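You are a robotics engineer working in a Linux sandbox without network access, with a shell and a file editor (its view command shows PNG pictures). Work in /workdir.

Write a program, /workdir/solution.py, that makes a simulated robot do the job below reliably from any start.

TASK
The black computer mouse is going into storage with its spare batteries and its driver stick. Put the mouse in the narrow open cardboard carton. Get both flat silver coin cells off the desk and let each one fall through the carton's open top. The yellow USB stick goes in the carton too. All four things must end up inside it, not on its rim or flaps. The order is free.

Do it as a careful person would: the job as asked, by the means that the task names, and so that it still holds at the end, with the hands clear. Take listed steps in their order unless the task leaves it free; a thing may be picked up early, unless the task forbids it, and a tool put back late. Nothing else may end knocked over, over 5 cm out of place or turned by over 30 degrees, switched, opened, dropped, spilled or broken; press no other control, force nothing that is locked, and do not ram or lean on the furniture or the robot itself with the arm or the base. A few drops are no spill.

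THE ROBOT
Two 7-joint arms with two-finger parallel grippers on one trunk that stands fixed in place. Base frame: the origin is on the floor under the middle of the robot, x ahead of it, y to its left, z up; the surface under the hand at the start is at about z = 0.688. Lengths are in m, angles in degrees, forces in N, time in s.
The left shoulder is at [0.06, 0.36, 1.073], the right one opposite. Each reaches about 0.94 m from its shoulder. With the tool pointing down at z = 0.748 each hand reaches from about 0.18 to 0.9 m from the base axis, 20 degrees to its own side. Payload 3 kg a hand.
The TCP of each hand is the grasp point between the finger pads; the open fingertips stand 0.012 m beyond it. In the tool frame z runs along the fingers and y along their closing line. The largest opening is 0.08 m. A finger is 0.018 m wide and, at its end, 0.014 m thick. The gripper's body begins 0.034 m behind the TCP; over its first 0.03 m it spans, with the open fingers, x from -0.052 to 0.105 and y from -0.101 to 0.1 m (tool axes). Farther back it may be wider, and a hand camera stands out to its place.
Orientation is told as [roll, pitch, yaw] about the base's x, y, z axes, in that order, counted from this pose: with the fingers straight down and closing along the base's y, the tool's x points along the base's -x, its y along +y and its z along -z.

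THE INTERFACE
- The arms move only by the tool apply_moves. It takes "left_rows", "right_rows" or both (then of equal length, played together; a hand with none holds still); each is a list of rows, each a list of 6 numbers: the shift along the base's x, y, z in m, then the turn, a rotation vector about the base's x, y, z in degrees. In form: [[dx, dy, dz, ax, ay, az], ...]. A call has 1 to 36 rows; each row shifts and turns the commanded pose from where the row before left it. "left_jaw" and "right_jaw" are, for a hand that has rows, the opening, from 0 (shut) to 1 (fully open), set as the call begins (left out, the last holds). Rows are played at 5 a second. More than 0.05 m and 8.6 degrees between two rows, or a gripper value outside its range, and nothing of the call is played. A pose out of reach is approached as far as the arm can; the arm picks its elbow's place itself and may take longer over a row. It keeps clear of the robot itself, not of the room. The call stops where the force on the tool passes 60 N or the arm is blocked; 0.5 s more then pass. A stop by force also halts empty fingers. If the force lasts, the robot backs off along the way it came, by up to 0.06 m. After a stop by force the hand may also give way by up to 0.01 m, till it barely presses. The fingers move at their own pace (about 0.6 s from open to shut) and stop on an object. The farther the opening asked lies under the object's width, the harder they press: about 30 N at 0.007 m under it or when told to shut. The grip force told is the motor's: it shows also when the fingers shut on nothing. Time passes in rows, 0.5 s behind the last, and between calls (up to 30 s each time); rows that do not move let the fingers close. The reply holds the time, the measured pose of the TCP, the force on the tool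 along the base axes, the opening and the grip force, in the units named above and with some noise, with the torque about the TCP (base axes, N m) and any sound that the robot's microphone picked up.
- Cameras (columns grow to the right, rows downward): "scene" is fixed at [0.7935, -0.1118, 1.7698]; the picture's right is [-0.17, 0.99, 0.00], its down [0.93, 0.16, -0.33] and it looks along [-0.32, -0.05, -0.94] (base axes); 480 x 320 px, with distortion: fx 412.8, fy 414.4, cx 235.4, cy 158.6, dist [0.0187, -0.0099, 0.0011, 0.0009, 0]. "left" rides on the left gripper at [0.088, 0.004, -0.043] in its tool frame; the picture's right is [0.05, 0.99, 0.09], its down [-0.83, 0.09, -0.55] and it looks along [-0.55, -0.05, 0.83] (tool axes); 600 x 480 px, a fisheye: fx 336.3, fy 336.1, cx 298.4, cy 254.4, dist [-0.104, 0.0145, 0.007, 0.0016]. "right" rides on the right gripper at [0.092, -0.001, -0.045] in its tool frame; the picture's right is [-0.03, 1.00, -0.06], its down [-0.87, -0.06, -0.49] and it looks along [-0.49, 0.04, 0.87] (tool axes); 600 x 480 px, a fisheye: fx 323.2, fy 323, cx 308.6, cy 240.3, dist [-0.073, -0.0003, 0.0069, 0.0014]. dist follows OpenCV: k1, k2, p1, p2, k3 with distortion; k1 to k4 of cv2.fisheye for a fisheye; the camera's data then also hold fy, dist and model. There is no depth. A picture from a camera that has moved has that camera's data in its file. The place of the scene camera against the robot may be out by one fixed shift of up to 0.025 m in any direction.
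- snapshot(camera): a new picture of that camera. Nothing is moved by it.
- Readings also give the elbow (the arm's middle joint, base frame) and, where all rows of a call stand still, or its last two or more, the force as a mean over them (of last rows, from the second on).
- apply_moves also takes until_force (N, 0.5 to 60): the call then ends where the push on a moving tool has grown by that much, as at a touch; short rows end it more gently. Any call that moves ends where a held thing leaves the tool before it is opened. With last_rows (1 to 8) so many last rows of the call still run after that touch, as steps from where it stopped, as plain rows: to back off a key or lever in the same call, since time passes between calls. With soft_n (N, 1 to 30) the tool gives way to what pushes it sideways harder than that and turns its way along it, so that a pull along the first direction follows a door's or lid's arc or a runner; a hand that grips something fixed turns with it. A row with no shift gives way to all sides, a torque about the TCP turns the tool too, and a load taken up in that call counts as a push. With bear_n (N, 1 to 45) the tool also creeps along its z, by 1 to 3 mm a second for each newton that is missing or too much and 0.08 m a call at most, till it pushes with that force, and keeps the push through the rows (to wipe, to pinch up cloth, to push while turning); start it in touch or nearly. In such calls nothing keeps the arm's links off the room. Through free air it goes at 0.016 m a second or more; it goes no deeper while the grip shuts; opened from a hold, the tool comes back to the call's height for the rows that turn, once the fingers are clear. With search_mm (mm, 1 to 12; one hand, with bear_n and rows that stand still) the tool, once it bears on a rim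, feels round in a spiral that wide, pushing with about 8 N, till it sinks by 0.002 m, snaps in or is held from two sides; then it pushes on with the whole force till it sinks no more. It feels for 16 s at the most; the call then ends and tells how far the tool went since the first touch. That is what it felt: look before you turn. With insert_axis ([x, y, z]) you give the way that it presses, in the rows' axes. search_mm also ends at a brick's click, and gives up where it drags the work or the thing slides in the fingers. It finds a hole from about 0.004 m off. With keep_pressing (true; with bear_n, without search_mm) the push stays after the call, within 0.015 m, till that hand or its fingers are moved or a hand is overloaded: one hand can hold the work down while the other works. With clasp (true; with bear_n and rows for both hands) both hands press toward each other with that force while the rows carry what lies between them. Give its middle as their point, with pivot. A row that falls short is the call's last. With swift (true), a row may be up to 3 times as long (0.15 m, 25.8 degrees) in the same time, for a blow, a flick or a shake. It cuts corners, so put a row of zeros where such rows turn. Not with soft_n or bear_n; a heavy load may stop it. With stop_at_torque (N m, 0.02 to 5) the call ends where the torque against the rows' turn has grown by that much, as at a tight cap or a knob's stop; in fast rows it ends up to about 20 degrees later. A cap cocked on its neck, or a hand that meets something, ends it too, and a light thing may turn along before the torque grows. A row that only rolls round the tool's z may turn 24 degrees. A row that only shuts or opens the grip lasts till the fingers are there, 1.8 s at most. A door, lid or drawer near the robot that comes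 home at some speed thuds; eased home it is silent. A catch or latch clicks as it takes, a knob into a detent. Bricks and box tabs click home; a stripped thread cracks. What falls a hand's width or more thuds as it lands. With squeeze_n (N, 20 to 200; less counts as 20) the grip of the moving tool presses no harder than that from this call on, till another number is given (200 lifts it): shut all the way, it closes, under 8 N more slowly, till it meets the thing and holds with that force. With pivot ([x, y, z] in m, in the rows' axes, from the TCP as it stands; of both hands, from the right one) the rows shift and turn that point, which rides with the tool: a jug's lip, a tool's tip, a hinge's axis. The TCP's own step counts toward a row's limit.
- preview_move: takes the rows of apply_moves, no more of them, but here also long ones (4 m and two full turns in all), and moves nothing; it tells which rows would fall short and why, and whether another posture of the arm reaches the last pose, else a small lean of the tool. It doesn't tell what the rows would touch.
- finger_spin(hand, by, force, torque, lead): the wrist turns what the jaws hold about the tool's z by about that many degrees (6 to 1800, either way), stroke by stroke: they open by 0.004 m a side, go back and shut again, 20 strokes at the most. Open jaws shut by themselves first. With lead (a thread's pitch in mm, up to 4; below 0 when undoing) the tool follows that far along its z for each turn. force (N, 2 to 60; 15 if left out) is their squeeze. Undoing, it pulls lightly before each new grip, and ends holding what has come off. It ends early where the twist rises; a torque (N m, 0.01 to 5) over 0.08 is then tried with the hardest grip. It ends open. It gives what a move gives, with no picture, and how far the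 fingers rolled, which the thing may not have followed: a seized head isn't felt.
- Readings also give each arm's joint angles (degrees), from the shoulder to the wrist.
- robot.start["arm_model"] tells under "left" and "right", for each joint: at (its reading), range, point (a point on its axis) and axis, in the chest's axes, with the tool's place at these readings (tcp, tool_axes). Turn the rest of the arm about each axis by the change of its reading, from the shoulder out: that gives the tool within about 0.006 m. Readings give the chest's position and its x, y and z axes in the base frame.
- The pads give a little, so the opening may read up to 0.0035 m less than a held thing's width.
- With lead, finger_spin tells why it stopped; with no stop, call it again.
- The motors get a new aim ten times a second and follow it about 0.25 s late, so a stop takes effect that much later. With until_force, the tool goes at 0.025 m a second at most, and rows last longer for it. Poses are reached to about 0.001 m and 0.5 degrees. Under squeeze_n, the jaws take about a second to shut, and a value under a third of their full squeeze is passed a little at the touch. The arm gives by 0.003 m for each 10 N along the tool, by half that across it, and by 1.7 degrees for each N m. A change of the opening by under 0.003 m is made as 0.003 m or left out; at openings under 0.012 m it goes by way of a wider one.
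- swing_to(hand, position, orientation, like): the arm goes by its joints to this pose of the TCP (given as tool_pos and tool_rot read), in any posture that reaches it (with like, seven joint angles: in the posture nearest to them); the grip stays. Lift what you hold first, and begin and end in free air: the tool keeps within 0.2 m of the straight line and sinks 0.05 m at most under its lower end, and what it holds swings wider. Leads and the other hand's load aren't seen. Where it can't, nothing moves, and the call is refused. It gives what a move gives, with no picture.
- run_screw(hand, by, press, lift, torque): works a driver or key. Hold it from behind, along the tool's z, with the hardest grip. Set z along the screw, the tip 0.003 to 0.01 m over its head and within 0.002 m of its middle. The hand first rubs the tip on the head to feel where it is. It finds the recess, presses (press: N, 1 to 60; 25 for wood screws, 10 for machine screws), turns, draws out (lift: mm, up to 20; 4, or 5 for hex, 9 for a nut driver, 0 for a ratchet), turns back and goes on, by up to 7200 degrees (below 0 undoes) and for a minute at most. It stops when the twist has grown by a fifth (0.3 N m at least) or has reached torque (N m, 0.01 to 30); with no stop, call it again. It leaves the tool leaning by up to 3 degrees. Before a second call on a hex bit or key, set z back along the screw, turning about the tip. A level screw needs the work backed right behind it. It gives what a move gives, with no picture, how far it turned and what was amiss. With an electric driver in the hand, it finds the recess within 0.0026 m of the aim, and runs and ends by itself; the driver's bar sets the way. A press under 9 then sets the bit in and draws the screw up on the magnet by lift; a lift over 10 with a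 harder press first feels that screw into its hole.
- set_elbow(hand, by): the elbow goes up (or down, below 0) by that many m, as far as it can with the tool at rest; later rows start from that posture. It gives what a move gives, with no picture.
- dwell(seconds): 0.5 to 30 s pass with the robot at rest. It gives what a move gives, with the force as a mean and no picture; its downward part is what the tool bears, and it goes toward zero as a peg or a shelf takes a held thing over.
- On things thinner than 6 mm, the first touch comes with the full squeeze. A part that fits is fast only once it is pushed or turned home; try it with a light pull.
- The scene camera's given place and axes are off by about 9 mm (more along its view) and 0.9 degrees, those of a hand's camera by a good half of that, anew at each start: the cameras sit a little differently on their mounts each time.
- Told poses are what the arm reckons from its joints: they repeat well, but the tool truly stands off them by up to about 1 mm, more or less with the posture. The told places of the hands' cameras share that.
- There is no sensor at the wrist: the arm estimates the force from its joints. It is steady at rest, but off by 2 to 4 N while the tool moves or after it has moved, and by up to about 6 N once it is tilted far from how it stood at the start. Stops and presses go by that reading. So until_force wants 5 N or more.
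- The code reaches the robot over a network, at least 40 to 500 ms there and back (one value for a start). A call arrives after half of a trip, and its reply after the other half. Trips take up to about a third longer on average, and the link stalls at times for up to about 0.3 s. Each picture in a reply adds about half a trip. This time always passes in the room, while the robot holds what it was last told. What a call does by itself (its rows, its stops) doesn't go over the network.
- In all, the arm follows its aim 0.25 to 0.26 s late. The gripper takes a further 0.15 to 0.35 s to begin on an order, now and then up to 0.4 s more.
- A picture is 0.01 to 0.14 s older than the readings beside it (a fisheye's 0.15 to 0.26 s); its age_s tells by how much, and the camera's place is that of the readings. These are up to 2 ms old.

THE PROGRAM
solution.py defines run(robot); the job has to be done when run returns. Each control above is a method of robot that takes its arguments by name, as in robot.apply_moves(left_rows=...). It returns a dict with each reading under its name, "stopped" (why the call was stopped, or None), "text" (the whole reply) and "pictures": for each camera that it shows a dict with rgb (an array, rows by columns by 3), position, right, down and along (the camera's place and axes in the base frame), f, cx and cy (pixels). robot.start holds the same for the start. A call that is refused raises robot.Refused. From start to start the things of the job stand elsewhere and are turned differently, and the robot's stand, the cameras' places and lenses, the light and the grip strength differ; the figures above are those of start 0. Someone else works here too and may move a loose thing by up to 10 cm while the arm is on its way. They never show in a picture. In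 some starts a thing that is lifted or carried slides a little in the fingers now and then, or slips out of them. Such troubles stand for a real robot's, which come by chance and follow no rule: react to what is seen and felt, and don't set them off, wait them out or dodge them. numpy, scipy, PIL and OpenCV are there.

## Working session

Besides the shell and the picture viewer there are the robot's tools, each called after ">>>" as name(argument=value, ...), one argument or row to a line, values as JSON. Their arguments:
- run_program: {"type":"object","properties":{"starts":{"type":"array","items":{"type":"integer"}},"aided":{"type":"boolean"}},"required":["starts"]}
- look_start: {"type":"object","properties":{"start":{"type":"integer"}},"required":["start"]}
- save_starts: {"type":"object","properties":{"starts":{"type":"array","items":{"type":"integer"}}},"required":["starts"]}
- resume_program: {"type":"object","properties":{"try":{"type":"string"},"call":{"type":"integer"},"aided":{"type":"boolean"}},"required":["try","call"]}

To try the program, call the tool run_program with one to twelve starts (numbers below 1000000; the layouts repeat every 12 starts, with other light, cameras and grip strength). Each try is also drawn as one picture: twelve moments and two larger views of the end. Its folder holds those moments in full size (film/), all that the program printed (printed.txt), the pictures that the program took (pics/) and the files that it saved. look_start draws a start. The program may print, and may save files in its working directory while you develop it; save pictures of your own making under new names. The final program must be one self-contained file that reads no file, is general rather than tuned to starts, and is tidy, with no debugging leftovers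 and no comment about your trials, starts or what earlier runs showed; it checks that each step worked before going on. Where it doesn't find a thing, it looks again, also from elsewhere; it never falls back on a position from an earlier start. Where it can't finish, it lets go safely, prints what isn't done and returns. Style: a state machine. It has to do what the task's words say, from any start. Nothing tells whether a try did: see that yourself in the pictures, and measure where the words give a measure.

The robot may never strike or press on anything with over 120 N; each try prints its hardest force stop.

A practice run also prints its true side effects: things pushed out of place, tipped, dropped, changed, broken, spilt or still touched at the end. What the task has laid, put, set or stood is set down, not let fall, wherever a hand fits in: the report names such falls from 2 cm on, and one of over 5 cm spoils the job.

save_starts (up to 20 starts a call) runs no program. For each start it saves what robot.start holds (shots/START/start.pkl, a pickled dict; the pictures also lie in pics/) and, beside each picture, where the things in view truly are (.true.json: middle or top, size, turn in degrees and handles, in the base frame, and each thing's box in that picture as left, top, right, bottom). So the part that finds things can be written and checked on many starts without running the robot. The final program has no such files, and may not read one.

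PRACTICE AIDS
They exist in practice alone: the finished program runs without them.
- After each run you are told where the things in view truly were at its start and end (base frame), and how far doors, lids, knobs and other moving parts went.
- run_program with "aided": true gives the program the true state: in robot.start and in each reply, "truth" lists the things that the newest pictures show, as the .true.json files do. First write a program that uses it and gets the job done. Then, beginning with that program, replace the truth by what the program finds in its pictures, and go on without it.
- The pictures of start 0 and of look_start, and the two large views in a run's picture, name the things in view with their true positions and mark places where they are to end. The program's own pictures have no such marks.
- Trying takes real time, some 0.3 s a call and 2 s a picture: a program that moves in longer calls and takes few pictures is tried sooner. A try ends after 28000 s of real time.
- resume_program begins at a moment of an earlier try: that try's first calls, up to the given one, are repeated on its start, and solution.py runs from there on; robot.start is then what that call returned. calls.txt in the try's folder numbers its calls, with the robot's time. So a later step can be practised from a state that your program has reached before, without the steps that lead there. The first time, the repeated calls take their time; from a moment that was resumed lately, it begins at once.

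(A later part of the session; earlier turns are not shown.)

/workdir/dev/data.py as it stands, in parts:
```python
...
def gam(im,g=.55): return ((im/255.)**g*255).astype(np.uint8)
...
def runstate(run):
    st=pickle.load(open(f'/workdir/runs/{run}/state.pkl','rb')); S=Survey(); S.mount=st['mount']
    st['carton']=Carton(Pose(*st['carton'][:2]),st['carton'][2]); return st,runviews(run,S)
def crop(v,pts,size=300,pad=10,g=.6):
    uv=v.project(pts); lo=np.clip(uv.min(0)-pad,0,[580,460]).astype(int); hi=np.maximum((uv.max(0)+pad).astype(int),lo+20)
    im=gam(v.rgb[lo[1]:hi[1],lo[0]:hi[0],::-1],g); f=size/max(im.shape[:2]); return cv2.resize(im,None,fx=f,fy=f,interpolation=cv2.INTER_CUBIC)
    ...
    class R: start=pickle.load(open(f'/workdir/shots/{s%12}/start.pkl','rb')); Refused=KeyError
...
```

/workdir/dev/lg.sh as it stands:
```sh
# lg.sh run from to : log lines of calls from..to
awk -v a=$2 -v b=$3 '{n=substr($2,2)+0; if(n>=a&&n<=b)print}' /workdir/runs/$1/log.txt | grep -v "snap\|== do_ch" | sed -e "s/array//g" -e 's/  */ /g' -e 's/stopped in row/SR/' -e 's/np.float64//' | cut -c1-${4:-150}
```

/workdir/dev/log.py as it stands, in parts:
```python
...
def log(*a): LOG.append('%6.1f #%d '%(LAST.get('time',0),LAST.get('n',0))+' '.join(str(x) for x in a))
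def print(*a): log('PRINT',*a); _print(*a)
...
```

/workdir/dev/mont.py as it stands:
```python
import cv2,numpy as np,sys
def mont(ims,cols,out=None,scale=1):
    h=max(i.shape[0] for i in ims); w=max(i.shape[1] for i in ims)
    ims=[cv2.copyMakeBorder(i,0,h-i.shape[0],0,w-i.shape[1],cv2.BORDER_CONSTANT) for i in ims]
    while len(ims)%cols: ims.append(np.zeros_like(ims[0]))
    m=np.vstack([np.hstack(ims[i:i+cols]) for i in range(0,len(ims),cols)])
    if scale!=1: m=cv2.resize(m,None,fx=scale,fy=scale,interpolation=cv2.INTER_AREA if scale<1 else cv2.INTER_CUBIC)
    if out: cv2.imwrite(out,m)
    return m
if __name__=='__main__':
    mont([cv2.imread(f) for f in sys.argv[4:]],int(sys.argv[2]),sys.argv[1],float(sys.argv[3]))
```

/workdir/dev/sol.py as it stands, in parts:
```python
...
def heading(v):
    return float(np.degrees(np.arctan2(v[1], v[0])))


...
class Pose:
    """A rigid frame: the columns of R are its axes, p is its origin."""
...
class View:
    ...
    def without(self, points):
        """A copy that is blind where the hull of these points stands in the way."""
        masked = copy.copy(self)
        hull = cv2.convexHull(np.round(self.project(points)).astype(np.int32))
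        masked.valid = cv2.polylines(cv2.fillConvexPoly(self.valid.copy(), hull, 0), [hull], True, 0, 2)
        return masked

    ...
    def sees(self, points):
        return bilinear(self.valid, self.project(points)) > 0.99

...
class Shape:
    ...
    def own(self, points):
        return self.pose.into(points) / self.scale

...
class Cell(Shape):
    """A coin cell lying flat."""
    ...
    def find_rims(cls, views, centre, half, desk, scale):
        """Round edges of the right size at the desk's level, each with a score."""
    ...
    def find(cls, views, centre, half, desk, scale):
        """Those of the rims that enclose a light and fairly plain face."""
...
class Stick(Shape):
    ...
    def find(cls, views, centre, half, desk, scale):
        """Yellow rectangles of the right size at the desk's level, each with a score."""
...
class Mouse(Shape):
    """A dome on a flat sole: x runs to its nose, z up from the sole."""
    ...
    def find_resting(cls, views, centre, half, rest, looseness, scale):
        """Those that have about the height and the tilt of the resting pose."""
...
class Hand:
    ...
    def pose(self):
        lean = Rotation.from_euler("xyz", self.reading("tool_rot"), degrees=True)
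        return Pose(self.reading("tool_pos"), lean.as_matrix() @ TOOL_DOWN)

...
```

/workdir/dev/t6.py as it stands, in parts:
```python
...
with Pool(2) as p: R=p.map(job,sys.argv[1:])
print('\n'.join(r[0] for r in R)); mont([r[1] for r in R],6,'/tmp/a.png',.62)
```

```bash
cd /workdir && sh dev/lg.sh 020_start29 211 273 170 | grep -v "swing r"; cat dev/src/28_find.py
```

```text
 394.4 #211 apply l [0.7339, 0.1296, 0.8689] [0, -28, -114] w 0.027 F [-1.1, 0.2, 1.0] ['heard: thud']
 394.4 #211 TRUE O [0.759, 0.085, 0.74] -28.0 90
 396.4 #212 apply l [0.7337, 0.1285, 0.9688] [0, -28, -113] w 0.027 F [-0.7, 0.8, -0.4] 
 396.4 #212 == do_verify
 398.2 #213 swing l [0.7348, 0.0931, 0.9732] [-5, -4, -101] w 0.027 F [0.1, 0.5, -0.5] 
 399.8 #214 swing l [0.7354, 0.0583, 0.9763] [0, 20, -90] w 0.027 F [-0.6, 2.9, 0.2] 
 401.1 #216 inside 0 [0.072 0.058 0.763]
 401.1 #216 == do_inspect
 404.5 #217 swing l [0.7546, 0.1327, 0.9989] [0, 5, -150] w 0.027 F [0.3, -0.3, -0.4] 
 408.5 #220 swing l [0.7583, 0.1414, 0.9994] [0, 4, -105] w 0.027 F [-1.9, 1.7, 0.9] 
 410.6 #221 swing l [0.762, 0.1511, 0.9989] [0, 5, -60] w 0.027 F [-1.8, 0.1, -0.5] 
 411.9 #223 > find ('coin cell', []) 0.1s
 411.9 #223 == do_search
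 415.2 #224 swing l [0.5903, 0.2753, 1.0994] [2, -5, -47] w 0.027 F [-0.7, 0.1, 0.7] 
 417.2 #225 swing l [0.4196, 0.4001, 1.2013] [0, -15, -33] w 0.027 F [-0.6, -1.5, -0.9] 
 419.2 #226 swing l [0.5235, 0.4593, 1.2013] [0, 12, -35] w 0.027 F [0.0, -2.2, 0.8] 
 423.4 #229 swing l [0.5721, 0.2391, 1.2015] [0, 22, 0] w 0.027 F [1.0, 2.5, 1.1] 
 427.7 #232 swing l [0.5524, 0.0592, 1.2014] [0, 4, 35] w 0.027 F [-1.1, 1.0, -0.8] 
 432.1 #235 swing l [0.4985, 0.2389, 1.2016] [0, 2, 22] w 0.027 F [-0.7, 0.6, 0.6] 
 434.0 #236 swing l [0.4432, 0.4186, 1.2016] [0, 0, 10] w 0.027 F [1.2, 2.0, 0.3] 
 462.0 #254 swing l [0.5469, 0.3345, 1.1515] [2, -1, -43] w 0.027 F [-2.8, -0.1, 1.1] 
 464.1 #255 swing l [0.649, 0.2501, 1.1023] [2, 2, -97] w 0.027 F [-2.5, 0.3, 0.9] 
 466.2 #256 swing l [0.7525, 0.1666, 1.0532] [0, 5, -150] w 0.027 F [-1.3, -0.5, -0.1] 
 470.2 #259 swing l [0.724, 0.1579, 1.0528] [0, 3, -105] w 0.027 F [1.0, -1.0, -0.3] 
 472.5 #260 swing l [0.6961, 0.1488, 1.0529] [0, 5, -60] w 0.027 F [-2.1, -1.1, -0.1] 
 476.5 #263 swing l [0.7052, 0.1211, 1.0521] [0, 4, -15] w 0.027 F [-1.8, 1.3, -0.5] 
 478.7 #264 swing l [0.7144, 0.0929, 1.0531] [0, 5, 30] w 0.027 F [0.2, -0.3, 1.5] 
 482.9 #267 swing l [0.7182, 0.0896, 1.0523] [-3, 2, -18] w 0.027 F [-2.4, 0.6, 1.5] 
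 485.0 #268 swing l [0.7229, 0.0862, 1.0528] [-2, -2, -66] w 0.027 F [-0.6, 0.5, -1.3] 
 487.1 #269 swing l [0.7273, 0.0825, 1.0526] [2, -2, -114] w 0.027 F [0.5, 0.0, 2.7] 
 489.4 #270 swing l [0.7321, 0.0795, 1.0531] [3, 2, -162] w 0.027 F [-1.9, -1.2, -0.8] 
 491.5 #271 swing l [0.7358, 0.0764, 1.0535] [0, 5, 150] w 0.027 F [-1.6, 0.7, -0.5] 
 492.8 #273 > find ('coin cell', []) 2.7s
 492.8 #273 > find ('mouse', [([0.6662, -0.5615], 12, 0.82), ([0.7403, -0.7061], -41, 0.5)]) 4.8s
 492.8 #273 == do_inspect
# ---------------------------------------------------------------- finding the loose things

def blend(views, grid, measure):
    """The mean of a measure over the views that show each grid point; near views count most."""
    total, weights = 0, 1e-6
    for view in views:
        rgb, seen = view.colours(grid)
        seen = cv2.erode(seen.astype(np.uint8), np.ones((5, 5), np.uint8))
        weight = (seen / ((grid - view.pose.p) ** 2).sum(2) ** 2).astype(np.float32)[..., None]
        total, weights = total + weight * np.atleast_3d(measure(rgb / view.white)), weights + weight
    return total / weights


def edge_field(rgb, faint=0.012):
    """Edge directions as doubled angles (cosine, sine), about 1 long at a clear edge; then lightness."""
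    image = cv2.GaussianBlur(np.sqrt(rgb + 0.03), (0, 0), 1.0)
    along_x, along_y = np.gradient(image, axis=(0, 1))
    size = (along_x ** 2 + along_y ** 2).sum(2) + faint ** 2
    return np.dstack([(along_x ** 2 - along_y ** 2).sum(2) / size, (2 * along_x * along_y).sum(2) / size,
                      image.mean(2)])


def yellowness(rgb):
    red, green, blue = cv2.split(cv2.GaussianBlur(rgb, (0, 0), 0.7))
    return (np.minimum(red, green) - blue - 0.3 * np.abs(red - green)) / ((red + green) / 2 + 0.15)


def outline_match(field, ring, cell):
    """How well the edges follow a closed level outline when it is centred on each grid point."""
    reach = int(np.abs(ring).max() / cell) + 2
    tangent = unit(np.roll(ring, -1, 0) - np.roll(ring, 1, 0))
    kernel = np.zeros((2 * reach + 1, 2 * reach + 1, 2), np.float32)
    doubled = np.c_[tangent[:, 1] ** 2 - tangent[:, 0] ** 2, -2 * tangent[:, 0] * tangent[:, 1]]
    np.add.at(kernel, tuple(np.round(ring[:, :2] / cell + reach).astype(int).T), doubled / len(ring))
    return sum(cv2.filter2D(field[..., k], -1, kernel[..., k], borderType=cv2.BORDER_CONSTANT) for k in (0, 1))


def peaks(score, spacing, least):
    """Indices of the local maxima over a threshold, best first."""
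    found = np.argwhere((score == ndimage.maximum_filter(score, spacing)) & (score > least))
    return [tuple(index) for index in found[np.argsort(-score[tuple(found.T)])]]


class Cell(Shape):
    """A coin cell lying flat."""

    NAME, WIDTH, HEIGHT = "coin cell", 0.0187, 0.0028
    FROM_AFAR, FROM_CLOSE = 0.55, 0.72      # the least scores that count as a sighting
    GRIP_RANGE = (0.0145, 0.021)
    SEARCH_AREA = ([0.6, 0.1], 0.5)
    RING = np.array([level(a) for a in range(0, 360, 3)]) * WIDTH / 2
    SKIN = np.vstack([RING[::10], RING[::10] + HEIGHT * Z])

    @classmethod
    def find_rims(cls, views, centre, half, desk, scale):
        """Round edges of the right size at the desk's level, each with a score."""
        grid = plane_grid(centre, half, 0.001, desk + 0.002)
        field = blend(views, grid, edge_field)
        score = np.max([outline_match(field, cls.RING * scale * k, 0.001) for k in (0.95, 1.03)], 0)
        score = cv2.GaussianBlur(score, (0, 0), 0.7)
        return [(cls(Pose(grid[index]).at_height(desk), scale), float(score[index]))
                for index in peaks(score, 15, 0.5)]

    @classmethod
    def find(cls, views, centre, half, desk, scale):
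        """Those of the rims that enclose a light and fairly plain face."""
        found = []
        for cell, score in cls.find_rims(views, centre, half, desk, scale):
            face = blend(views, plane_grid(cell.pose.p, 0.012, 0.001, desk + 0.002), edge_field)
            inner_edges = outline_match(face, 0.55 * cls.RING * scale, 0.001)[12, 12]
            if inner_edges < score - 0.12 and face[8:17, 8:17, 2].mean() > 0.36:
                found.append((cell, score))
        return found

    def sighted(self, view):
        """The cell as a close view shows it, or None if it is gone."""
        found = self.find_rims([view], self.pose.p, 0.022, self.pose.p[2], self.scale)
        return found[0][0] if found else None


class Stick(Shape):
    """The USB stick: x runs along it from the middle of its yellow body; its plug may be at either end."""

    NAME, LENGTH, WIDTH, HEIGHT = "USB stick", 0.0375, 0.0167, 0.0075
    FROM_AFAR, FROM_CLOSE = 0.4, 0.58
    GRIP_RANGE = (0.004, 0.056)
    SEARCH_AREA = ([0.6, 0.1], 0.5)
    BODY = box_edges((-LENGTH / 2, -WIDTH / 2, 0), (LENGTH / 2, WIDTH / 2, HEIGHT))
    SKIN = np.vstack([BODY, box_edges((-0.031, -0.006, 0.001), (0.031, 0.006, 0.006))])

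    @classmethod
    def find(cls, views, centre, half, desk, scale):
        """Yellow rectangles of the right size at the desk's level, each with a score."""
        grid = plane_grid(centre, half, 0.001, desk + 0.6 * cls.HEIGHT * scale)
        value = blend(views, grid, yellowness)[..., 0]
        strongest = cv2.dilate(value, np.ones((13, 13), np.uint8))
        yellow = ((value > 0.55 * strongest) & (strongest > 0.25)).astype(np.uint8)
        yellow = cv2.morphologyEx(yellow, cv2.MORPH_CLOSE, np.ones((7, 7), np.uint8))
        size, found = np.array([cls.LENGTH, cls.WIDTH]) * scale + 0.002, []
        for contour in cv2.findContours(yellow, cv2.RETR_EXTERNAL, cv2.CHAIN_APPROX_SIMPLE)[0]:
            corners = grid[0, 0, :2] + 0.001 * cv2.boxPoints(cv2.minAreaRect(contour))[:, ::-1]
            short, long = sorted(np.diff(corners[:3], axis=0), key=np.linalg.norm)
            sides = np.linalg.norm([long, short], axis=1)
            filled = 1e-6 * cv2.contourArea(cv2.convexHull(contour)) / (sides.prod() + 1e-6)
            score = float(filled - np.linalg.norm(sides - size) / 0.025)
            found.append((cls(Pose([*corners.mean(0), desk], turn(Z, heading(long))), scale), score))
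        return found

    def sighted(self, view):
        """The stick if a close view shows yellow all along both of its sides, or None."""
        middle = np.array([0, 0, self.HEIGHT / 2])
        rgb, seen = view.colours(self.place(middle + 0.75 * (self.BODY - middle)).reshape(9, 4, 3))
        yellow = yellowness(rgb / view.white) > 0.15
        log("   stick yellow", round((yellow & seen).sum() / max(seen.sum(), 1), 2), seen.sum())
        return self if (yellow & seen).sum() >= 0.5 * seen.sum() else None


class Mouse(Shape):
    """A dome on a flat sole: x runs to its nose, z up from the sole."""

    NAME, PLAIN_INSIDE = "mouse", True
    BUTTONS = (0.018, 0.05)     # where they begin and end; their sides are the only upright faces to grip
    FROM_AFAR, FROM_CLOSE = 0.49, 0.51
    GRIP_RANGE = (0.045, 0.067)
    SEARCH_AREA = ([0.6, -0.15], 0.7)
    # how it may lie, and how loosely that fixes its pose: on its sole, on its back, on top of something
    RESTS = ((Pose(), 0), (Pose(0.034 * Z, turn(Y, 11) @ turn(X, 180)), 0.3), (Pose(0.02 * Z), 1))
    # x, half width and height of its cross sections
    SECTIONS = np.array([(-55, 1.5, 5), (-47, 20, 21), (-42, 26, 28), (-37, 30, 32), (-29, 33.7, 35.5),
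                         (-20, 35, 37), (-8, 34.3, 36), (4, 32.3, 33.5), (22, 29, 28), (38, 25.6, 22),
                         (46, 21, 18), (55, 1.5, 4)]) / 1000
    SKIN = np.array(
        [(x, y * np.cos(a), z * np.sin(a)) for x, y, z in SECTIONS for a in np.linspace(0, np.pi, 17)]
        + [(x, y, z) for x, z in ((0.018, 0.029), (0.05, 0.019), (0.05, 0.016)) for y in (-0.0255, 0.0255)])

    def outline(self, view):
        return self.silhouette(self.own(view.pose.p), 40)

    @classmethod
    def silhouette(cls, eye, count):
        """Short pieces clockwise along the contour that the eye sees, all in the mouse's own frame."""
        rays = cls.SKIN - eye
        ahead = unit(rays.mean(0))
        across = np.linalg.svd(ahead[None])[2][1]
        flat = rays @ np.c_[across, np.cross(ahead, across)] / np.maximum(rays @ ahead, 0.005)[:, None]
        ring = cls.SKIN[ConvexHull(flat).vertices]
        ring = np.vstack([ring, ring[:1]])
        length = np.r_[0, np.cumsum(np.linalg.norm(np.diff(ring, axis=0), axis=1))]
        stops = (np.linspace(0, length[-1], count, endpoint=False) + [[-0.004], [0], [0.004]]) % length[-1]
        before, here, after = np.stack([np.interp(stops, length, column) for column in ring.T], 2)
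        return np.stack([here - (after - before) / 2, here + (after - before) / 2], 1)

    def blemish(self, views):
        """How far the pictures' colours within its outline are from plain black."""
        marks = []
        for view in views:
            ring = self.outline(view).mean(1)
            rgb, seen = view.colours(self.place(np.linspace(ring.mean(0), ring, 21)[4:18]))
            shade = np.sqrt(rgb / view.white + 0.03)
            if seen.all(0).any():
                marks.append(np.mean((4 * np.abs(np.diff(shade, 2, axis=0)) + np.maximum(shade[1:-1] - 0.6, 0))[:, seen.all(0)]))
        return float(np.mean(marks)) if marks else 1.0

    @classmethod
    def find(cls, views, centre, half, desk, scale):
        """Plain black domes of the right outline, each with a score; unusual ways of lying are tried last."""
        found = []
        for rest, looseness in cls.RESTS:
            found += cls.find_resting(views, centre, half, Pose(desk * Z + scale * rest.p, rest.R), looseness, scale)
            if any(score > 0.62 for _, score in found):
                break
        return found

    @classmethod
    def find_resting(cls, views, centre, half, rest, looseness, scale):
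        """Those that have about the height and the tilt of the resting pose."""
        cell, headings, scores = 0.0025, range(0, 360, 10), []
        grid = plane_grid(centre, half, cell, rest.out(0.004 * Z)[2] + 0.002)
        field = cv2.GaussianBlur(blend(views, grid, lambda rgb: edge_field(rgb, 0.025)), (0, 0), 0.8)
        busy = 0.5 * np.hypot(field[..., 0], field[..., 1]) + np.maximum(field[..., 2] - 0.5, 0)
        for yaw in headings:
            ring = cls.silhouette(10 * Z, 160).mean(1) @ turn(Z, yaw).T * scale
            inside = cv2.fillConvexPoly(np.zeros((61, 61), np.float32),
                                        np.round(30 + 0.8 * ring[:, 1::-1] / cell).astype(np.int32), 1)
            scores.append(outline_match(field, ring, cell) - cv2.filter2D(busy, -1, inside / inside.sum()))
        sigma = [0.008, 0.008, 0.0005 + 0.008 * looseness, *[0.002 + 0.15 * looseness] * 2, 0.15, 0.01]
        for index in peaks(np.max(scores, 0), 15, 0.03)[:8]:
            place, yaw = grid[index], headings[int(np.argmax([score[index] for score in scores]))]
            near = sorted((v for v in views if v.sees(place)), key=lambda v: np.linalg.norm(v.pose.p - place))[:4]
            guesses = [cls(Pose(place * [1, 1, 0], turn(Z, yaw + flip)) @ rest, scale) for flip in (0, 180)]
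            best = max((fit_shape(guess, near, sigma, (8, 5, 3, 2)) for guess in guesses),
                       key=lambda fit: edge_support(fit, near))
            yield best, edge_support(best, near) - 0.5 * best.blemish(near) - 0.04 * looseness

    def sighted(self, view):
        """The mouse as a close view shows it, or None if it is gone."""
        fit = fit_shape(self, [view], [0.004, 0.004, 0.0005, 0.002, 0.002, 0.05, 0.002], (14, 9, 5, 3))
        log("   track", fit.pose.p, round(heading(fit.pose.R[:, 0]), 1), round(edge_support(fit, [view]), 2), round(fit.blemish([view]), 2))
        return fit if edge_support(fit, [view]) > 0.45 else None
```

```bash
cd /workdir && cat dev/data.py; grep snap runs/020_start29/log.txt | awk '{n=substr($2,2)+0; if(n>=211&&n<=273)printf "%s %s %s; ",$2,$4,$5}'
```

```text
import pickle,sys,time,glob,os
sys.path.insert(0,'/workdir/dev')
import sol
sol.log=lambda *a:None
from sol import *
from mont import mont
np.set_printoptions(precision=4,suppress=True,linewidth=200)
def toolpose(r,h): return Pose(r[h+'_tool_pos'],Rotation.from_euler('xyz',r[h+'_tool_rot'],degrees=True).as_matrix()@TOOL_DOWN)
def load(s):
    sh=pickle.load(open(f'/workdir/runs/004_start{s}/shots.pkl','rb'))
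    return [View(h,p,toolpose(r,h),r[h+'_width']) for h,p,r,t in sh],{t['name']:t for x in sh for t in x[3]}
def cached(s):
    S,V,T=pickle.load(open(f'/workdir/dev/cache/{s}.pkl','rb'))
    for v in V: v.white=v._white()
    return S,V,T
def carton_err(c,T):
    t=T['open game pad carton']; ctr=c.place([0,0.0047,0.0965])
    return np.round((ctr-t['centre'])*1e3,1),round(wrap(heading(c.pose.R[:,0])-t['yaw']),1),round(c.scale-t['size'][2]/.193,3),round(np.degrees(np.arccos(c.pose.R[2,2])),1),t['tilt']
def draw(v,shape,k=2,pad=20,size=None):
    im=cv2.resize(v.rgb[:,:,::-1],None,fx=k,fy=k,interpolation=cv2.INTER_CUBIC)
    uv=(v.project(shape.place(shape.outline(v)))+.5)*k-.5
    for a,b in uv: cv2.line(im,tuple(np.round((a*.7+b*.3)*8).astype(int)),tuple(np.round((a*.3+b*.7)*8).astype(int)),(0,255,0),1,cv2.LINE_AA,3)
    lo=np.clip(uv.reshape(-1,2).min(0)-pad,0,[im.shape[1]-20,im.shape[0]-20]).astype(int); hi=np.maximum((uv.reshape(-1,2).max(0)+pad).astype(int),lo+20)
    im=im[lo[1]:hi[1],lo[0]:hi[0]]
    if size: f=size/max(im.shape[:2]); im=cv2.resize(im,None,fx=f,fy=f,interpolation=cv2.INTER_AREA)
    return im
def runviews(run,S=None):
    sh=pickle.load(open(f'/workdir/runs/{run}/shots.pkl','rb')); out=[]
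    for h,p,r,t in sh:
        if h=='scene': out.append(None); continue
        v=View(h,p,toolpose(r,h),r[h+'_width']); v.r=r; v.T={x['name']:x for x in t or []}
        out.append(S.correct(v) if S else v)
    return out
def gam(im,g=.55): return ((im/255.)**g*255).astype(np.uint8)
def true_mouse(t): return Mouse(Pose(np.r_[t['centre'][:2],t['foot_top_z'][0]],turn(Z,t['yaw']+90)),t['size'][1]/.11)
def kin(s):
    st=pickle.load(open(f'/workdir/shots/{s}/start.pkl','rb'))
    return {h:Kinematics(st['arm_model'][h],Pose(st['chest position'],np.transpose(st['chest axes']))) for h in HANDS}

def true_carton(t):
    sc=t['size'][0]/.139; R=turn(Z,t['yaw'])
    return Carton(Pose(np.r_[t['centre'][:2],t['foot_top_z'][0]]-R[:,1]*.0047*sc,R),sc*1.005)

def runstate(run):
    st=pickle.load(open(f'/workdir/runs/{run}/state.pkl','rb')); S=Survey(); S.mount=st['mount']
    st['carton']=Carton(Pose(*st['carton'][:2]),st['carton'][2]); return st,runviews(run,S)
def crop(v,pts,size=300,pad=10,g=.6):
    uv=v.project(pts); lo=np.clip(uv.min(0)-pad,0,[580,460]).astype(int); hi=np.maximum((uv.max(0)+pad).astype(int),lo+20)
    im=gam(v.rgb[lo[1]:hi[1],lo[0]:hi[0],::-1],g); f=size/max(im.shape[:2]); return cv2.resize(im,None,fx=f,fy=f,interpolation=cv2.INTER_CUBIC)
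def true_small(t,s,desk):
    if 'cell' in t['name']: return Cell(Pose(np.r_[t['centre'][:2],desk]),s)
    R=turn(Z,t['yaw']+90); return Stick(Pose(np.r_[t['centre'][:2],desk]+R[:,0]*.0065*s,R),s)

def offline_place(run):
    st,V=runstate(run); s=int(run.split('start')[1])
    class R: start=pickle.load(open(f'/workdir/shots/{s%12}/start.pkl','rb')); Refused=KeyError
    W=Workplace(R); W.survey=Survey(); W.desk=st['desk']
    for v in V[:10]: W.survey.add(v,W.desk)
    W.survey.adjust(); W.carton=st['carton']; W.clutter=st['clutter']; W.tall_clutter=st['tall']; W.monitor=monitor_points(W.survey.views,W.desk,W.carton.scale)
    return W,V
#216 60 left; #219 61 left; #223 62 left; #228 63 left; #231 64 left; #234 65 left; #238 66 left; #241 67 right; #244 68 right; #247 69 right; #251 70 right; #258 71 left; #262 72 left; #266 73 left; #273 74 left; 
```

```bash
cd /workdir && cat > dev/t7.py <<'E'
from data import *
st,V=runstate('020_start29'); c=st['carton']; p=np.array([.76,.17,.728])
ims=[]
for k in (61,62,71,72,73,74):
    v=V[k]; print(k,v.pose.p, c.own(v.pose.p))
    w=v.without(c.points); im=v.rgb.copy(); 
    ims.append(crop(v,p+np.array([(.05,.05,0),(-.05,-.05,0),(.05,-.05,0),(-.05,.05,0)]),300))
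    v2=copy.copy(v) if 'copy' in dir() else None
    print([ (np.round(x.pose.p,3),round(s,2)) for x,s in Cell.find_rims([w],p,.03,st['desk'],c.scale)],[ (np.round(x.pose.p,3),round(s,2)) for x,s in Cell.find_rims([v],p,.03,st['desk'],c.scale)])
for ks in ((61,62),(63,64,65,66,67,68,69,70,71,72,73,74)):
    W=[V[k].without(c.points) for k in ks]
    print([ (np.round(x.pose.p,3),round(s,2)) for x,s in Cell.find_rims(W,p,.03,st['desk'],c.scale)],[ (np.round(x.pose.p,3),round(s,2)) for x,s in Cell.find(W,p,.03,st['desk'],c.scale)])
print((np.linalg.norm((st['clutter']-p)[:,:2],axis=1)<.02).sum())
mont(ims,3,'/tmp/a.png')
E
cd dev && cat mont.py && python3 t7.py
```

```text
import cv2,numpy as np,sys
def mont(ims,cols,out=None,scale=1):
    h=max(i.shape[0] for i in ims); w=max(i.shape[1] for i in ims)
    ims=[cv2.copyMakeBorder(i,0,h-i.shape[0],0,w-i.shape[1],cv2.BORDER_CONSTANT) for i in ims]
    while len(ims)%cols: ims.append(np.zeros_like(ims[0]))
    m=np.vstack([np.hstack(ims[i:i+cols]) for i in range(0,len(ims),cols)])
    if scale!=1: m=cv2.resize(m,None,fx=scale,fy=scale,interpolation=cv2.INTER_AREA if scale<1 else cv2.INTER_CUBIC)
    if out: cv2.imwrite(out,m)
    return m
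if __name__=='__main__':
    mont([cv2.imread(f) for f in sys.argv[4:]],int(sys.argv[2]),sys.argv[1],float(sys.argv[3]))
61 [0.8351 0.1789 1.0521] [-0.0682 -0.082   0.3088]
[] [(array([0.757, 0.169, 0.726]), 0.7)]
62 [0.7154 0.2318 1.0514] [ 0.0555 -0.0823  0.3078]
[(array([0.76 , 0.17 , 0.726]), 0.52)] [(array([0.76 , 0.17 , 0.726]), 0.67)]
71 [0.8329 0.2136 1.1059] [-0.053  -0.1113  0.3597]
[] [(array([0.759, 0.17 , 0.726]), 0.6)]
72 [0.6492 0.229  1.1055] [ 0.1119 -0.0548  0.3588]
[] [(array([0.759, 0.171, 0.726]), 0.52)]
73 [0.6342 0.0462 1.1063] [0.0555 0.1092 0.3599]
[] []
74 [0.8161 0.0306 1.1063] [-0.108   0.0536  0.3603]
[] []
[] []
[] []
0
```

View /tmp/a.png

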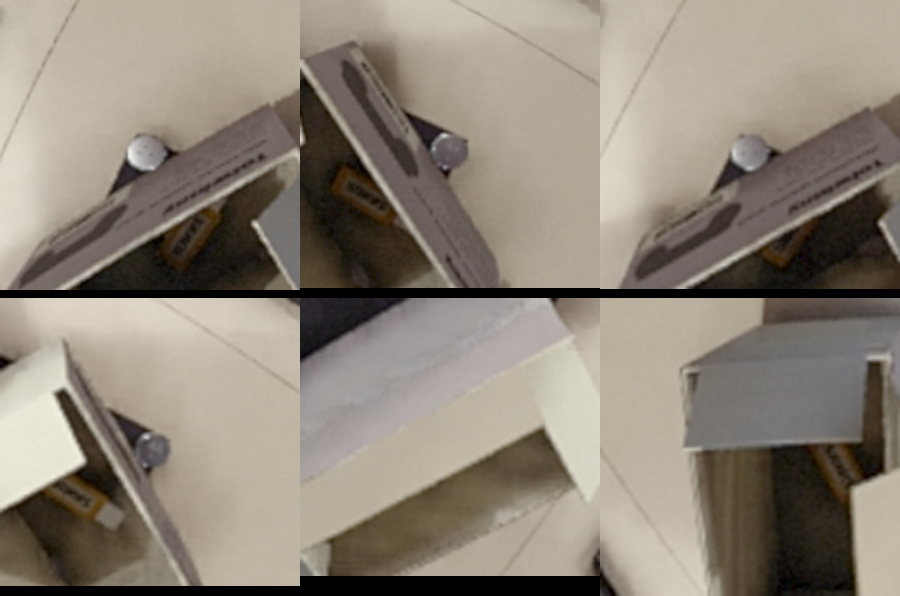

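```bash
cd /workdir && grep -n "==\|INJECT\|PRINT\|TRUE M\|find ('mouse\|meeting" runs/020_start7/log.txt | grep -v do_choose | cut -c1-170 | tail -62; cat dev/src/10_camera.py | sed -n 1,90p
```

```text
154: 220.1 #136 == do_inspect
165: 245.1 #146 == do_pick
185: 269.6 #163 PRINT pick: the left hand missed the coin cell
186: 269.6 #163 == do_recover
189: 274.2 #164 == do_inspect
197: 282.4 #171 == do_pick
216: 310.6 #189 == do_release
229: 326.9 #200 == do_verify
234: 329.9 #203 == do_inspect
244: 342.4 #212 == do_pick
257: 355.6 #225 PRINT pick: the coin cell is no longer where it was
258: 355.6 #225 == do_recover
261: 359.2 #226 == do_inspect
271: 370.0 #234 == do_inspect
280: 378.9 #241 == do_inspect
289: 388.9 #249 == do_pick
305: 414.7 #266 == do_release
321: 438.7 #279 == do_verify
326: 441.7 #282 == do_search
370: 515.9 #335    > find ('mouse', [([0.5969, -0.6528], 7, 0.81)]) 4.8s
372: 515.9 #335 == do_inspect
379: 532.1 #341 == do_pick
396: 558.7 #358 == do_release
408: 574.1 #368 == do_verify
414: 579.7 #372 == do_search
457: 655.0 #425    > find ('mouse', [([0.5969, -0.6528], 8, 0.82), ([0.7746, 0.281], 142, 0.52)]) 4.6s
460: 655.0 #425 == do_inspect
479: 692.3 #448    > find ('mouse', [([0.5984, -0.6535], 8, 0.65)]) 2.8s
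480: 692.3 #448 == do_pick
497: 721.4 #464 == do_hand_over
498: 721.4 #464    meeting 38 0 0 [0.66   0.0784 0.1981] 90
502: 726.9 #467    TRUE M [0.664, 0.031, 0.797] -4.0 0
503: 726.9 #467 PRINT hand_over: the mouse slipped out of the fingers
504: 726.9 #467 == do_recover
505: 726.9 #467 == do_inspect
524: 758.6 #490    > find ('mouse', []) 8.4s
526: 758.6 #490 == do_inspect
545: 800.8 #513    > find ('mouse', [([0.9372, 0.4198], -94, 0.52)]) 7.6s
547: 800.8 #513 == do_inspect
550: 812.9 #515    > find ('mouse', []) 0.0s
552: 812.9 #515 == do_search
590: 879.9 #564    > find ('mouse', [([0.6434, -0.7962], -51, 0.58), ([0.9386, 0.418], -95, 0.52), ([-0.0791, 0.1766], -125, 0.51)]) 14.0s
592: 879.9 #564 == do_inspect
613: 929.4 #589    > find ('mouse', []) 5.2s
615: 929.4 #589 == do_inspect
616: 929.4 #589    > find ('mouse', []) 0.0s
618: 929.4 #589 == do_search
652: 994.8 #634    > find ('mouse', [([0.6429, -0.7976], -51, 0.6), ([0.1445, 0.1578], -79, 0.5)]) 13.8s
654: 994.8 #634 == do_inspect
675:1045.5 #659    > find ('mouse', []) 5.1s
677:1045.5 #659 == do_inspect
683:1059.9 #663 PRINT inspect: the right hand fell short of its aim (out of reach)
684:1059.9 #663 == do_recover
686:1059.9 #663 == do_inspect
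689:1060.9 #664 PRINT inspect: the right hand fell short of its aim (out of reach)
690:1060.9 #664 == do_recover
692:1060.9 #664 == do_inspect
707:1086.2 #683    > find ('mouse', []) 9.5s
709:1086.2 #683 == do_search
746:1159.4 #731    > find ('mouse', [([-0.1046, -0.1629], 109, 0.54), ([0.1566, 0.1385], -93, 0.53), ([0.1453, 0.1515], 82, 0.5)]) 14.6s
748:1159.4 #731 == do_finish
751:1179.0 #733 PRINT Not done: 1 mouse is not in the carton.
# ---------------------------------------------------------------- cameras

def bilinear(image, uv):
    """Values of an image at pixel places of any shape (..., 2); zero outside."""
    flat = np.asarray(uv, np.float32).reshape(-1, 2)
    rows = max(1, -(-len(flat) // 1024))
    grid = np.zeros((rows * 1024, 2), np.float32)
    grid[:len(flat)] = flat
    values = cv2.remap(image, grid.reshape(rows, 1024, 2), None, cv2.INTER_LINEAR)
    return values.reshape((-1,) + image.shape[2:])[:len(flat)].reshape(np.shape(uv)[:-1] + image.shape[2:])


def plane_grid(centre, half, cell, z):
    """Points of a level square patch; rows run along x and columns along y."""
    steps = np.arange(-round(half / cell), round(half / cell) + 1) * cell
    x, y = np.meshgrid(centre[0] + steps, centre[1] + steps, indexing="ij")
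    return np.stack([x, y, np.full_like(x, z)], -1)


class View:
    """One fisheye picture from a hand camera, with its told and its corrected pose."""

    def __init__(self, hand, picture, tool, opening):
        self.hand, self.tool, self.opening = hand, tool, opening
        self.rgb = np.ascontiguousarray(picture["rgb"], np.uint8)
        u, _, vt = np.linalg.svd(np.array([picture["right"], picture["down"], picture["along"]], float).T)
        self.told = self.pose = Pose(picture["position"], u @ vt)
        self.focal = np.array([picture["f"], picture.get("fy", picture["f"])], float)
        self.centre = np.array([picture["cx"], picture["cy"]], float)
        self.dist = np.r_[np.array(picture.get("dist", []), float), np.zeros(5)]
        self.fisheye = picture.get("model") == "fisheye"
        self.lit = self._image_circle()
        self.features = None
        self.set_pose(self.told)
        self.white = self._white()

    def _white(self):
        """The colour of the light, plain surfaces in the picture."""
        pixels = self.rgb[::4, ::4][self.lit[::4, ::4]].astype(np.float32)
        palest = np.argsort(pixels.min(1))
        return np.median(pixels[palest[int(0.8 * len(pixels)):int(0.95 * len(pixels))]], 0) + 1

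    def _image_circle(self):
        rows, cols = np.indices(self.rgb.shape[:2])
        radius = np.hypot(cols - self.centre[0], rows - self.centre[1]).astype(int)
        bright = cv2.blur(self.rgb, (3, 3)).max(axis=2) > 25
        share = np.bincount(radius.ravel(), bright.ravel()) / np.maximum(np.bincount(radius.ravel()), 1)
        return radius < np.max(np.flatnonzero(share > 0.05), initial=250) - 5

    def set_pose(self, pose):
        """Takes a corrected pose and masks out the camera's own hand."""
        self.pose = pose
        own = np.zeros(self.rgb.shape[:2], np.uint8)
        for low, high in hand_boxes(self.opening, self.tool.into(pose.p))[:VISIBLE_BOXES]:
            for face in box_faces(low - 0.002, high + 0.002):
                cv2.fillPoly(own, [np.round(self.project(self.tool.out(face))).astype(np.int32)], 1)
        self.valid = (self.lit & (own == 0)).astype(np.float32)
        self.valid[[0, 1, -2, -1], :] = self.valid[:, [0, 1, -2, -1]] = 0

    def without(self, points):
        """A copy that is blind where the hull of these points stands in the way."""
        masked = copy.copy(self)
        hull = cv2.convexHull(np.round(self.project(points)).astype(np.int32))
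        masked.valid = cv2.polylines(cv2.fillConvexPoly(self.valid.copy(), hull, 0), [hull], True, 0, 2)
        return masked

    def _radius(self, angle):
        if self.fisheye:
            return angle * np.polyval(np.r_[self.dist[3::-1], 1], np.minimum(angle, 1.35) ** 2)
        tangent = np.tan(np.minimum(angle, 1.4))
        return tangent * np.polyval(np.r_[self.dist[[4, 1, 0]], 1], np.minimum(tangent, 1.3) ** 2)

    def project(self, points):
        q = self.pose.into(points)
        off_axis = np.hypot(q[..., 0], q[..., 1]) + 1e-12
        scale = self._radius(np.arctan2(off_axis, q[..., 2])) / off_axis
        return q[..., :2] * scale[..., None] * self.focal + self.centre

    def sees(self, points):
        return bilinear(self.valid, self.project(points)) > 0.99

    def colours(self, points):
        """The colours at these places and whether the picture shows them."""
        uv = self.project(points)
        return bilinear(self.rgb, uv), bilinear(self.valid, uv) > 0.99

    def find_features(self, z):
        """Upright SIFT features of the picture as it would look from straight above."""
        drop = self.pose.p[2] - z
        cell = drop / 330
```

```bash
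cd /workdir && grep -n "==\|INJECT\|PRINT\|TRUE M\|find ('mouse\|meeting" runs/020_start27/log.txt | grep -v do_choose | cut -c1-170 | tail -42
```

```text
207: 346.5 #185 == do_release
223: 368.5 #197 == do_verify
229: 373.8 #201 == do_search
266: 444.7 #248    > find ('mouse', [([0.5185, -0.3318], 11, 0.65)]) 4.2s
269: 444.7 #248 == do_inspect
286: 487.0 #269    > find ('mouse', [([0.5193, -0.3306], 12, 0.68)]) 2.7s
287: 487.0 #269 == do_pick
305: 523.6 #286 == do_hand_over
306: 523.6 #286    meeting 88 0 0 [0.58   0.2794 0.1994] 90
326: 565.7 #305 INJECT drop
328: 567.9 #306    TRUE M [0.567, 0.24, 0.801] 18.0 171
330: 572.6 #307 PRINT hand_over: the mouse slipped out of the fingers
331: 572.6 #307 == do_recover
333: 576.0 #308 == do_inspect
351: 616.8 #330    > find ('mouse', [([0.5686, 0.2341], -70, 0.63)]) 5.1s
353: 616.8 #330 == do_inspect
376: 669.0 #357    > find ('mouse', [([0.5694, 0.2336], -70, 0.55)]) 8.5s
377: 669.0 #357 == do_pick
394: 706.9 #373 == do_hand_over
395: 706.9 #373    meeting 86 0 3 [0.58   0.3086 0.168 ] 90
415: 750.0 #393 INJECT drop
417: 752.2 #394    TRUE M [0.576, 0.394, 0.801] 173.0 169
419: 757.0 #395 PRINT hand_over: the mouse slipped out of the fingers
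420: 757.0 #395 == do_recover
422: 758.9 #396 == do_inspect
440: 796.8 #418    > find ('mouse', []) 7.1s
442: 796.8 #418 == do_search
478: 874.9 #465    > find ('mouse', [([0.5765, 0.3975], 83, 0.52)]) 12.1s
480: 874.9 #465 == do_inspect
496: 915.5 #485    > find ('mouse', []) 7.9s
498: 915.5 #485 == do_search
535: 995.6 #533    > find ('mouse', [([0.5772, 0.3982], 82, 0.5)]) 13.5s
537: 995.6 #533 == do_inspect
553:1037.4 #553    > find ('mouse', []) 9.0s
555:1037.4 #553 == do_search
591:1117.2 #600    > find ('mouse', [([0.5767, 0.398], 83, 0.5)]) 13.8s
593:1117.2 #600 == do_inspect
607:1157.1 #618    > find ('mouse', []) 8.3s
609:1157.1 #618 == do_search
645:1237.0 #665    > find ('mouse', []) 12.3s
647:1237.0 #665 == do_finish
650:1253.7 #667 PRINT Not done: 1 mouse is not in the carton.
```

```bash
cd /workdir && sh dev/lg.sh 020_start7 463 472 170; cat > dev/t8.py <<'E'
from data import *
import re
run=sys.argv[1]; a,b=int(sys.argv[2]),int(sys.argv[3]); p=np.array(eval(sys.argv[4]))
st,V=runstate(run); c=st['carton']
ks=[int(m.group(2)) for m in re.finditer(r'#(\d+)   snap (\d+)',open(f'/workdir/runs/{run}/log.txt').read()) if a<=int(m.group(1))<=b]
ims=[crop(V[k],p+.09*np.array([(1,1,0),(-1,-1,0),(1,-1,0),(-1,1,0)]),240) for k in ks if V[k].sees(p)]
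print(ks,st['desk'])
W=[V[k].without(c.points) for k in ks]
for rest,lo in Mouse.RESTS:
    print([(np.round(m.pose.p,3),round(heading(m.pose.R[:,0])),round(s,2)) for m,s in sorted(Mouse.find_resting(W,p,.15,Pose(st['desk']*Z+c.scale*rest.p,rest.R),lo,c.scale),key=lambda x:-x[1])[:2]])
mont(ims[:12],4,'/tmp/a.png')
E
cd dev; python3 t8.py 020_start7 515 564 "(.664,.031,.79)"
```

```text
 715.9 #463 apply r [0.6207, -0.6502, 0.8044] [0, 0, 8] w 0.0566 F [-0.3, 1.6, 3.7] 
 721.4 #464 apply r [0.619, -0.6501, 1.1773] [0, 0, 7] w 0.0566 F [-0.7, 0.3, -1.6] 
 721.4 #464 == do_hand_over
 721.4 #464 meeting 38 0 0 [0.66 0.0784 0.1981] 90
 723.1 #465 swing r [0.6323, -0.4403, 1.1498] [13, -8, 34] w 0.0566 F [0.4, 1.2, -0.2] 
 724.5 #466 swing r [0.6463, -0.2308, 1.1234] [15, -26, 59] w 0.0566 F [0.0, 0.3, -0.8] 
 726.9 #467 swing r [0.6604, -0.0235, 1.096] [0, -45, 90] w 0.0085 F [-1.0, 0.8, 0.7] stopped (right hand): the held thing left the tool; the commanded pose is now the me
 726.9 #467 TRUE M [0.664, 0.031, 0.797] -4.0 0
 726.9 #467 PRINT hand_over: the mouse slipped out of the fingers
 726.9 #467 == do_recover
 726.9 #467 == do_inspect
 729.0 #468 swing r [0.6343, -0.006, 1.1045] [30, -26, 38] w 0.0 F [-0.2, 0.4, 0.6] 
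 731.0 #469 swing r [0.6084, 0.0111, 1.1121] [32, 0, 0] w 0.0 F [-0.1, -0.2, 1.0] 
 733.0 #470 swing r [0.5823, 0.0285, 1.12] [19, 18, -42] w 0.0 F [-1.2, 1.2, 0.7] 
 734.9 #471 swing r [0.5555, 0.0457, 1.1286] [0, 20, -90] w 0.0 F [0.5, 0.2, 0.7] 
[134, 135, 136, 137, 138, 139, 140, 141, 142, 143, 144, 145] 0.7778915945529484
[(array([ 0.556, -0.048,  0.778]), 102, np.float32(0.38)), (array([0.755, 0.059, 0.778]), 83, np.float32(0.37))]
[(array([0.675, 0.038, 0.814]), 99, np.float32(0.32)), (array([0.639, 0.077, 0.816]), 173, np.float32(0.31))]
[(array([0.756, 0.059, 0.776]), 82, np.float32(0.42)), (array([0.598, 0.075, 0.794]), 8, np.float32(0.35))]
```

View /tmp/a.png

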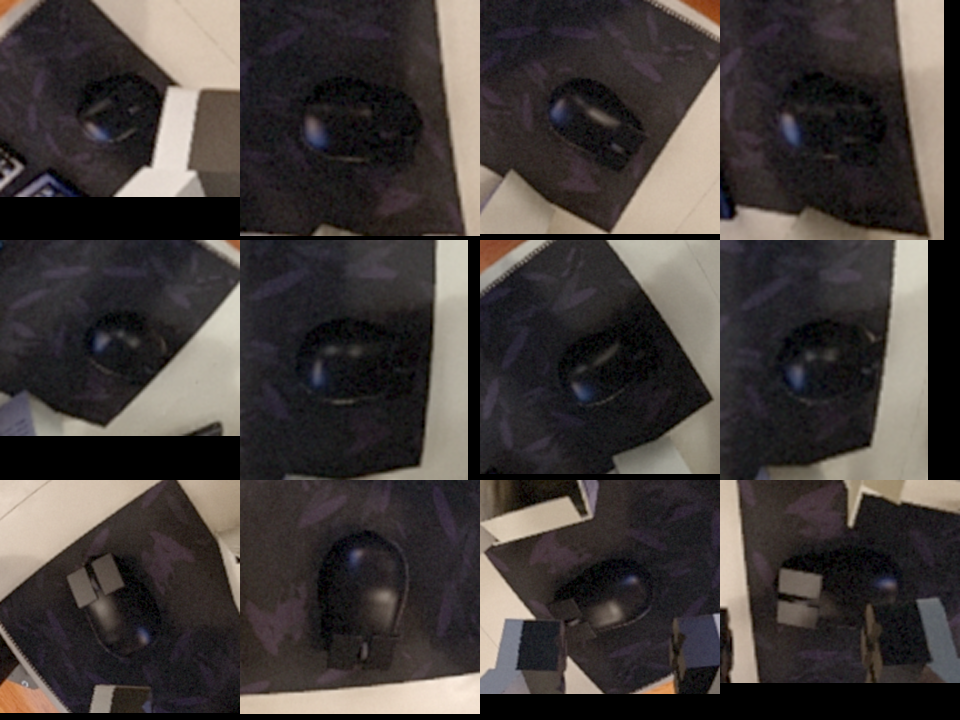

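```bash
cd /workdir && sed -n 1,125p dev/src/20_carton.py; cd dev; python3 t8.py 020_start27 396 418 "(.576,.394,.8)"; python3 - <<'E'
from data import *
st,V=runstate('020_start7')
a=cv2.imread('/tmp/a.png')
b=mont([gam(V[k].rgb[:,:,::-1],.7) for k in (135,139)],2,None,.8)
mont([a,b],1,'/tmp/a.png')
E
```

```text
# ---------------------------------------------------------------- fitting shapes to edges

def desk_height(cloud):
    """The lowest well-filled level of the point cloud above the floor."""
    z = np.sort(cloud[cloud[:, 2] > 0.4, 2])
    if len(z) < 30:
        return None
    count = np.searchsorted(z, z + 0.003) - np.searchsorted(z, z - 0.003)
    height = z[np.argmax(count >= 0.3 * count.max())]
    for _ in range(8):
        height = z[np.abs(z - height) < 0.0025].mean()
    return float(height)


def find_edges(view, pieces, reach, plain_inside):
    """Looks across short 3-D line pieces (n, 2, 3) for an edge within so many pixels.

    Gives the edge's pixel place, its normal, its offset and a strength from 0 to 1.
    Round a thing that is plain inside, an edge counts the less the more goes on at its inner side."""
    t = np.linspace(0.08, 0.92, 9)[None, :, None]
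    uv = view.project(pieces[:, :1] * (1 - t) + pieces[:, 1:] * t)
    normal = unit(uv[:, -1] - uv[:, 0])[:, ::-1] * [1, -1]
    offsets = np.arange(-reach - 2 - 3 * plain_inside, reach + 2.1, 0.5)
    probe = uv[:, :, None] + offsets[:, None] * normal[:, None, None]
    profile = np.sqrt(bilinear(view.rgb, probe) + np.float32(10))
    steps = profile[:, :, 3:] - profile[:, :, :-3]
    slope = np.linalg.norm(steps.mean(1), axis=2)
    clutter = 0.6 * steps.var(1).sum(2)[:, 1:-1]
    before, here, after = slope[:, :-2], slope[:, 1:-1], slope[:, 2:]
    if plain_inside:
        clutter[:, 5:] += np.maximum.accumulate(here ** 2, axis=1)[:, :-5]
    at = offsets[1:-4] + 0.75
    strength = here ** 2 / (here ** 2 + 0.2 ** 2 + clutter) * ((here >= before) & (here > after))
    best = (strength * here ** 0.3 * np.exp(-0.5 * (at / (0.7 * reach)) ** 2)).argmax(1)
    before, here, after, strength = (a[np.arange(len(best)), best] for a in (before, here, after, strength))
    offset = at[best] + np.clip(0.25 * (after - before) / (2 * here - before - after + 1e-9), -0.5, 0.5)
    seen = bilinear(view.valid, uv).min(1) > 0.99
    return uv[:, 4] + offset[:, None] * normal, normal, offset, strength * seen


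def fit_shape(shape, views, sigma, reaches):
    """Moves a shape till its outlines lie on edges in all views.

    sigma tells how far its place, its turn (radians) and its scale may be off."""
    sigma = np.asarray(sigma, float)

    def moved(x):
        return type(shape)(shape.pose.nudged(x * sigma), shape.scale + x[6] * sigma[6])

    x = np.zeros(7)
    for reach in reaches:
        now, targets = moved(x), []
        for view in views:
            pieces = now.outline(view)
            if len(pieces):
                uv, normal, _, strength = find_edges(view, now.place(pieces), reach, shape.PLAIN_INSIDE)
                targets.append((view, pieces.mean(1), uv, normal, strength))

        def residuals(y):
            trial, parts = moved(y), [y]
            for view, middles, uv, normal, strength in targets:
                miss = ((view.project(trial.place(middles)) - uv) * normal).sum(1)
                parts.append(strength * miss / np.sqrt(1 + (miss / (0.4 * reach)) ** 2))
            return np.concatenate(parts)

        x = least_squares(residuals, x, method="lm", max_nfev=60).x
    return moved(x)


def edge_support(shape, views, pixels=1.2):
    """The share of a shape's visible outline that lies on edges."""
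    total, count = 0.0, 0
    for view in views:
        pieces = shape.place(shape.outline(view))
        pieces = pieces[view.sees(pieces).all(1)]
        if len(pieces):
            _, _, offset, strength = find_edges(view, pieces, 3, shape.PLAIN_INSIDE)
            slack = pixels + 0.25 / np.linalg.norm(pieces[:, 0] - view.pose.p, axis=1)
            total += (strength * (np.abs(offset) < slack)).sum()
            count += len(pieces)
    return total / max(count, 12)


class Shape:
    """A rigid thing of known proportions, at a pose and a scale."""

    PLAIN_INSIDE = False

    def __init__(self, pose, scale):
        self.pose, self.scale = pose, scale

    def place(self, points):
        return self.pose.out(np.asarray(points, float) * self.scale)

    def own(self, points):
        return self.pose.into(points) / self.scale

    def carried(self, frame):
        """The same shape with its pose taken from within the frame to the outside."""
        return type(self)(frame @ self.pose, self.scale)

    @property
    def points(self):
        return self.place(self.SKIN)


# ---------------------------------------------------------------- the carton

class Carton(Shape):
    """An open box: x runs along it, the lid stands up at +y, a small flap leans in at each end."""

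    HALF_LENGTH, HALF_WIDTH, RIM = 0.069, 0.0343, 0.113
    FLAP = (0.048, 0.028, 0.1375)       # top corner of an end flap
    LID = (0.069, 0.0432, 0.178)        # top corner of the lid
    TUCK = (0.051, 0.033, 0.192)        # top corner of the lid's tongue

    @classmethod
    def sheets(cls):
        """The card as parallelograms, each a corner and two sides."""
        a, b, h = cls.HALF_LENGTH, cls.HALF_WIDTH, cls.RIM
        (fx, fy, fz), (_, ly, lz), (tx, ty, tz) = cls.FLAP, cls.LID, cls.TUCK
        sheets = [[(-a, b, h), (2 * a, 0, 0), (0, ly - b, lz - h)],
                  [(-tx, ly, lz), (2 * tx, 0, 0), (0, ty - ly, tz - lz)]]
        for side in (-1, 1):
            sheets += [[(-a, side * b, 0), (2 * a, 0, 0), (0, 0, h)],
[98, 99, 100, 101, 102] 0.7843859110027439
[(array([0.623, 0.299, 0.784]), 94, np.float32(0.43)), (array([0.508, 0.409, 0.784]), -176, np.float32(0.4))]
[(array([0.577, 0.397, 0.821]), 84, np.float32(0.47)), (array([0.617, 0.277, 0.823]), 84, np.float32(0.38))]
[(array([0.622, 0.28 , 0.797]), 91, np.float32(0.39)), (array([0.579, 0.394, 0.803]), 86, np.float32(0.37))]
```

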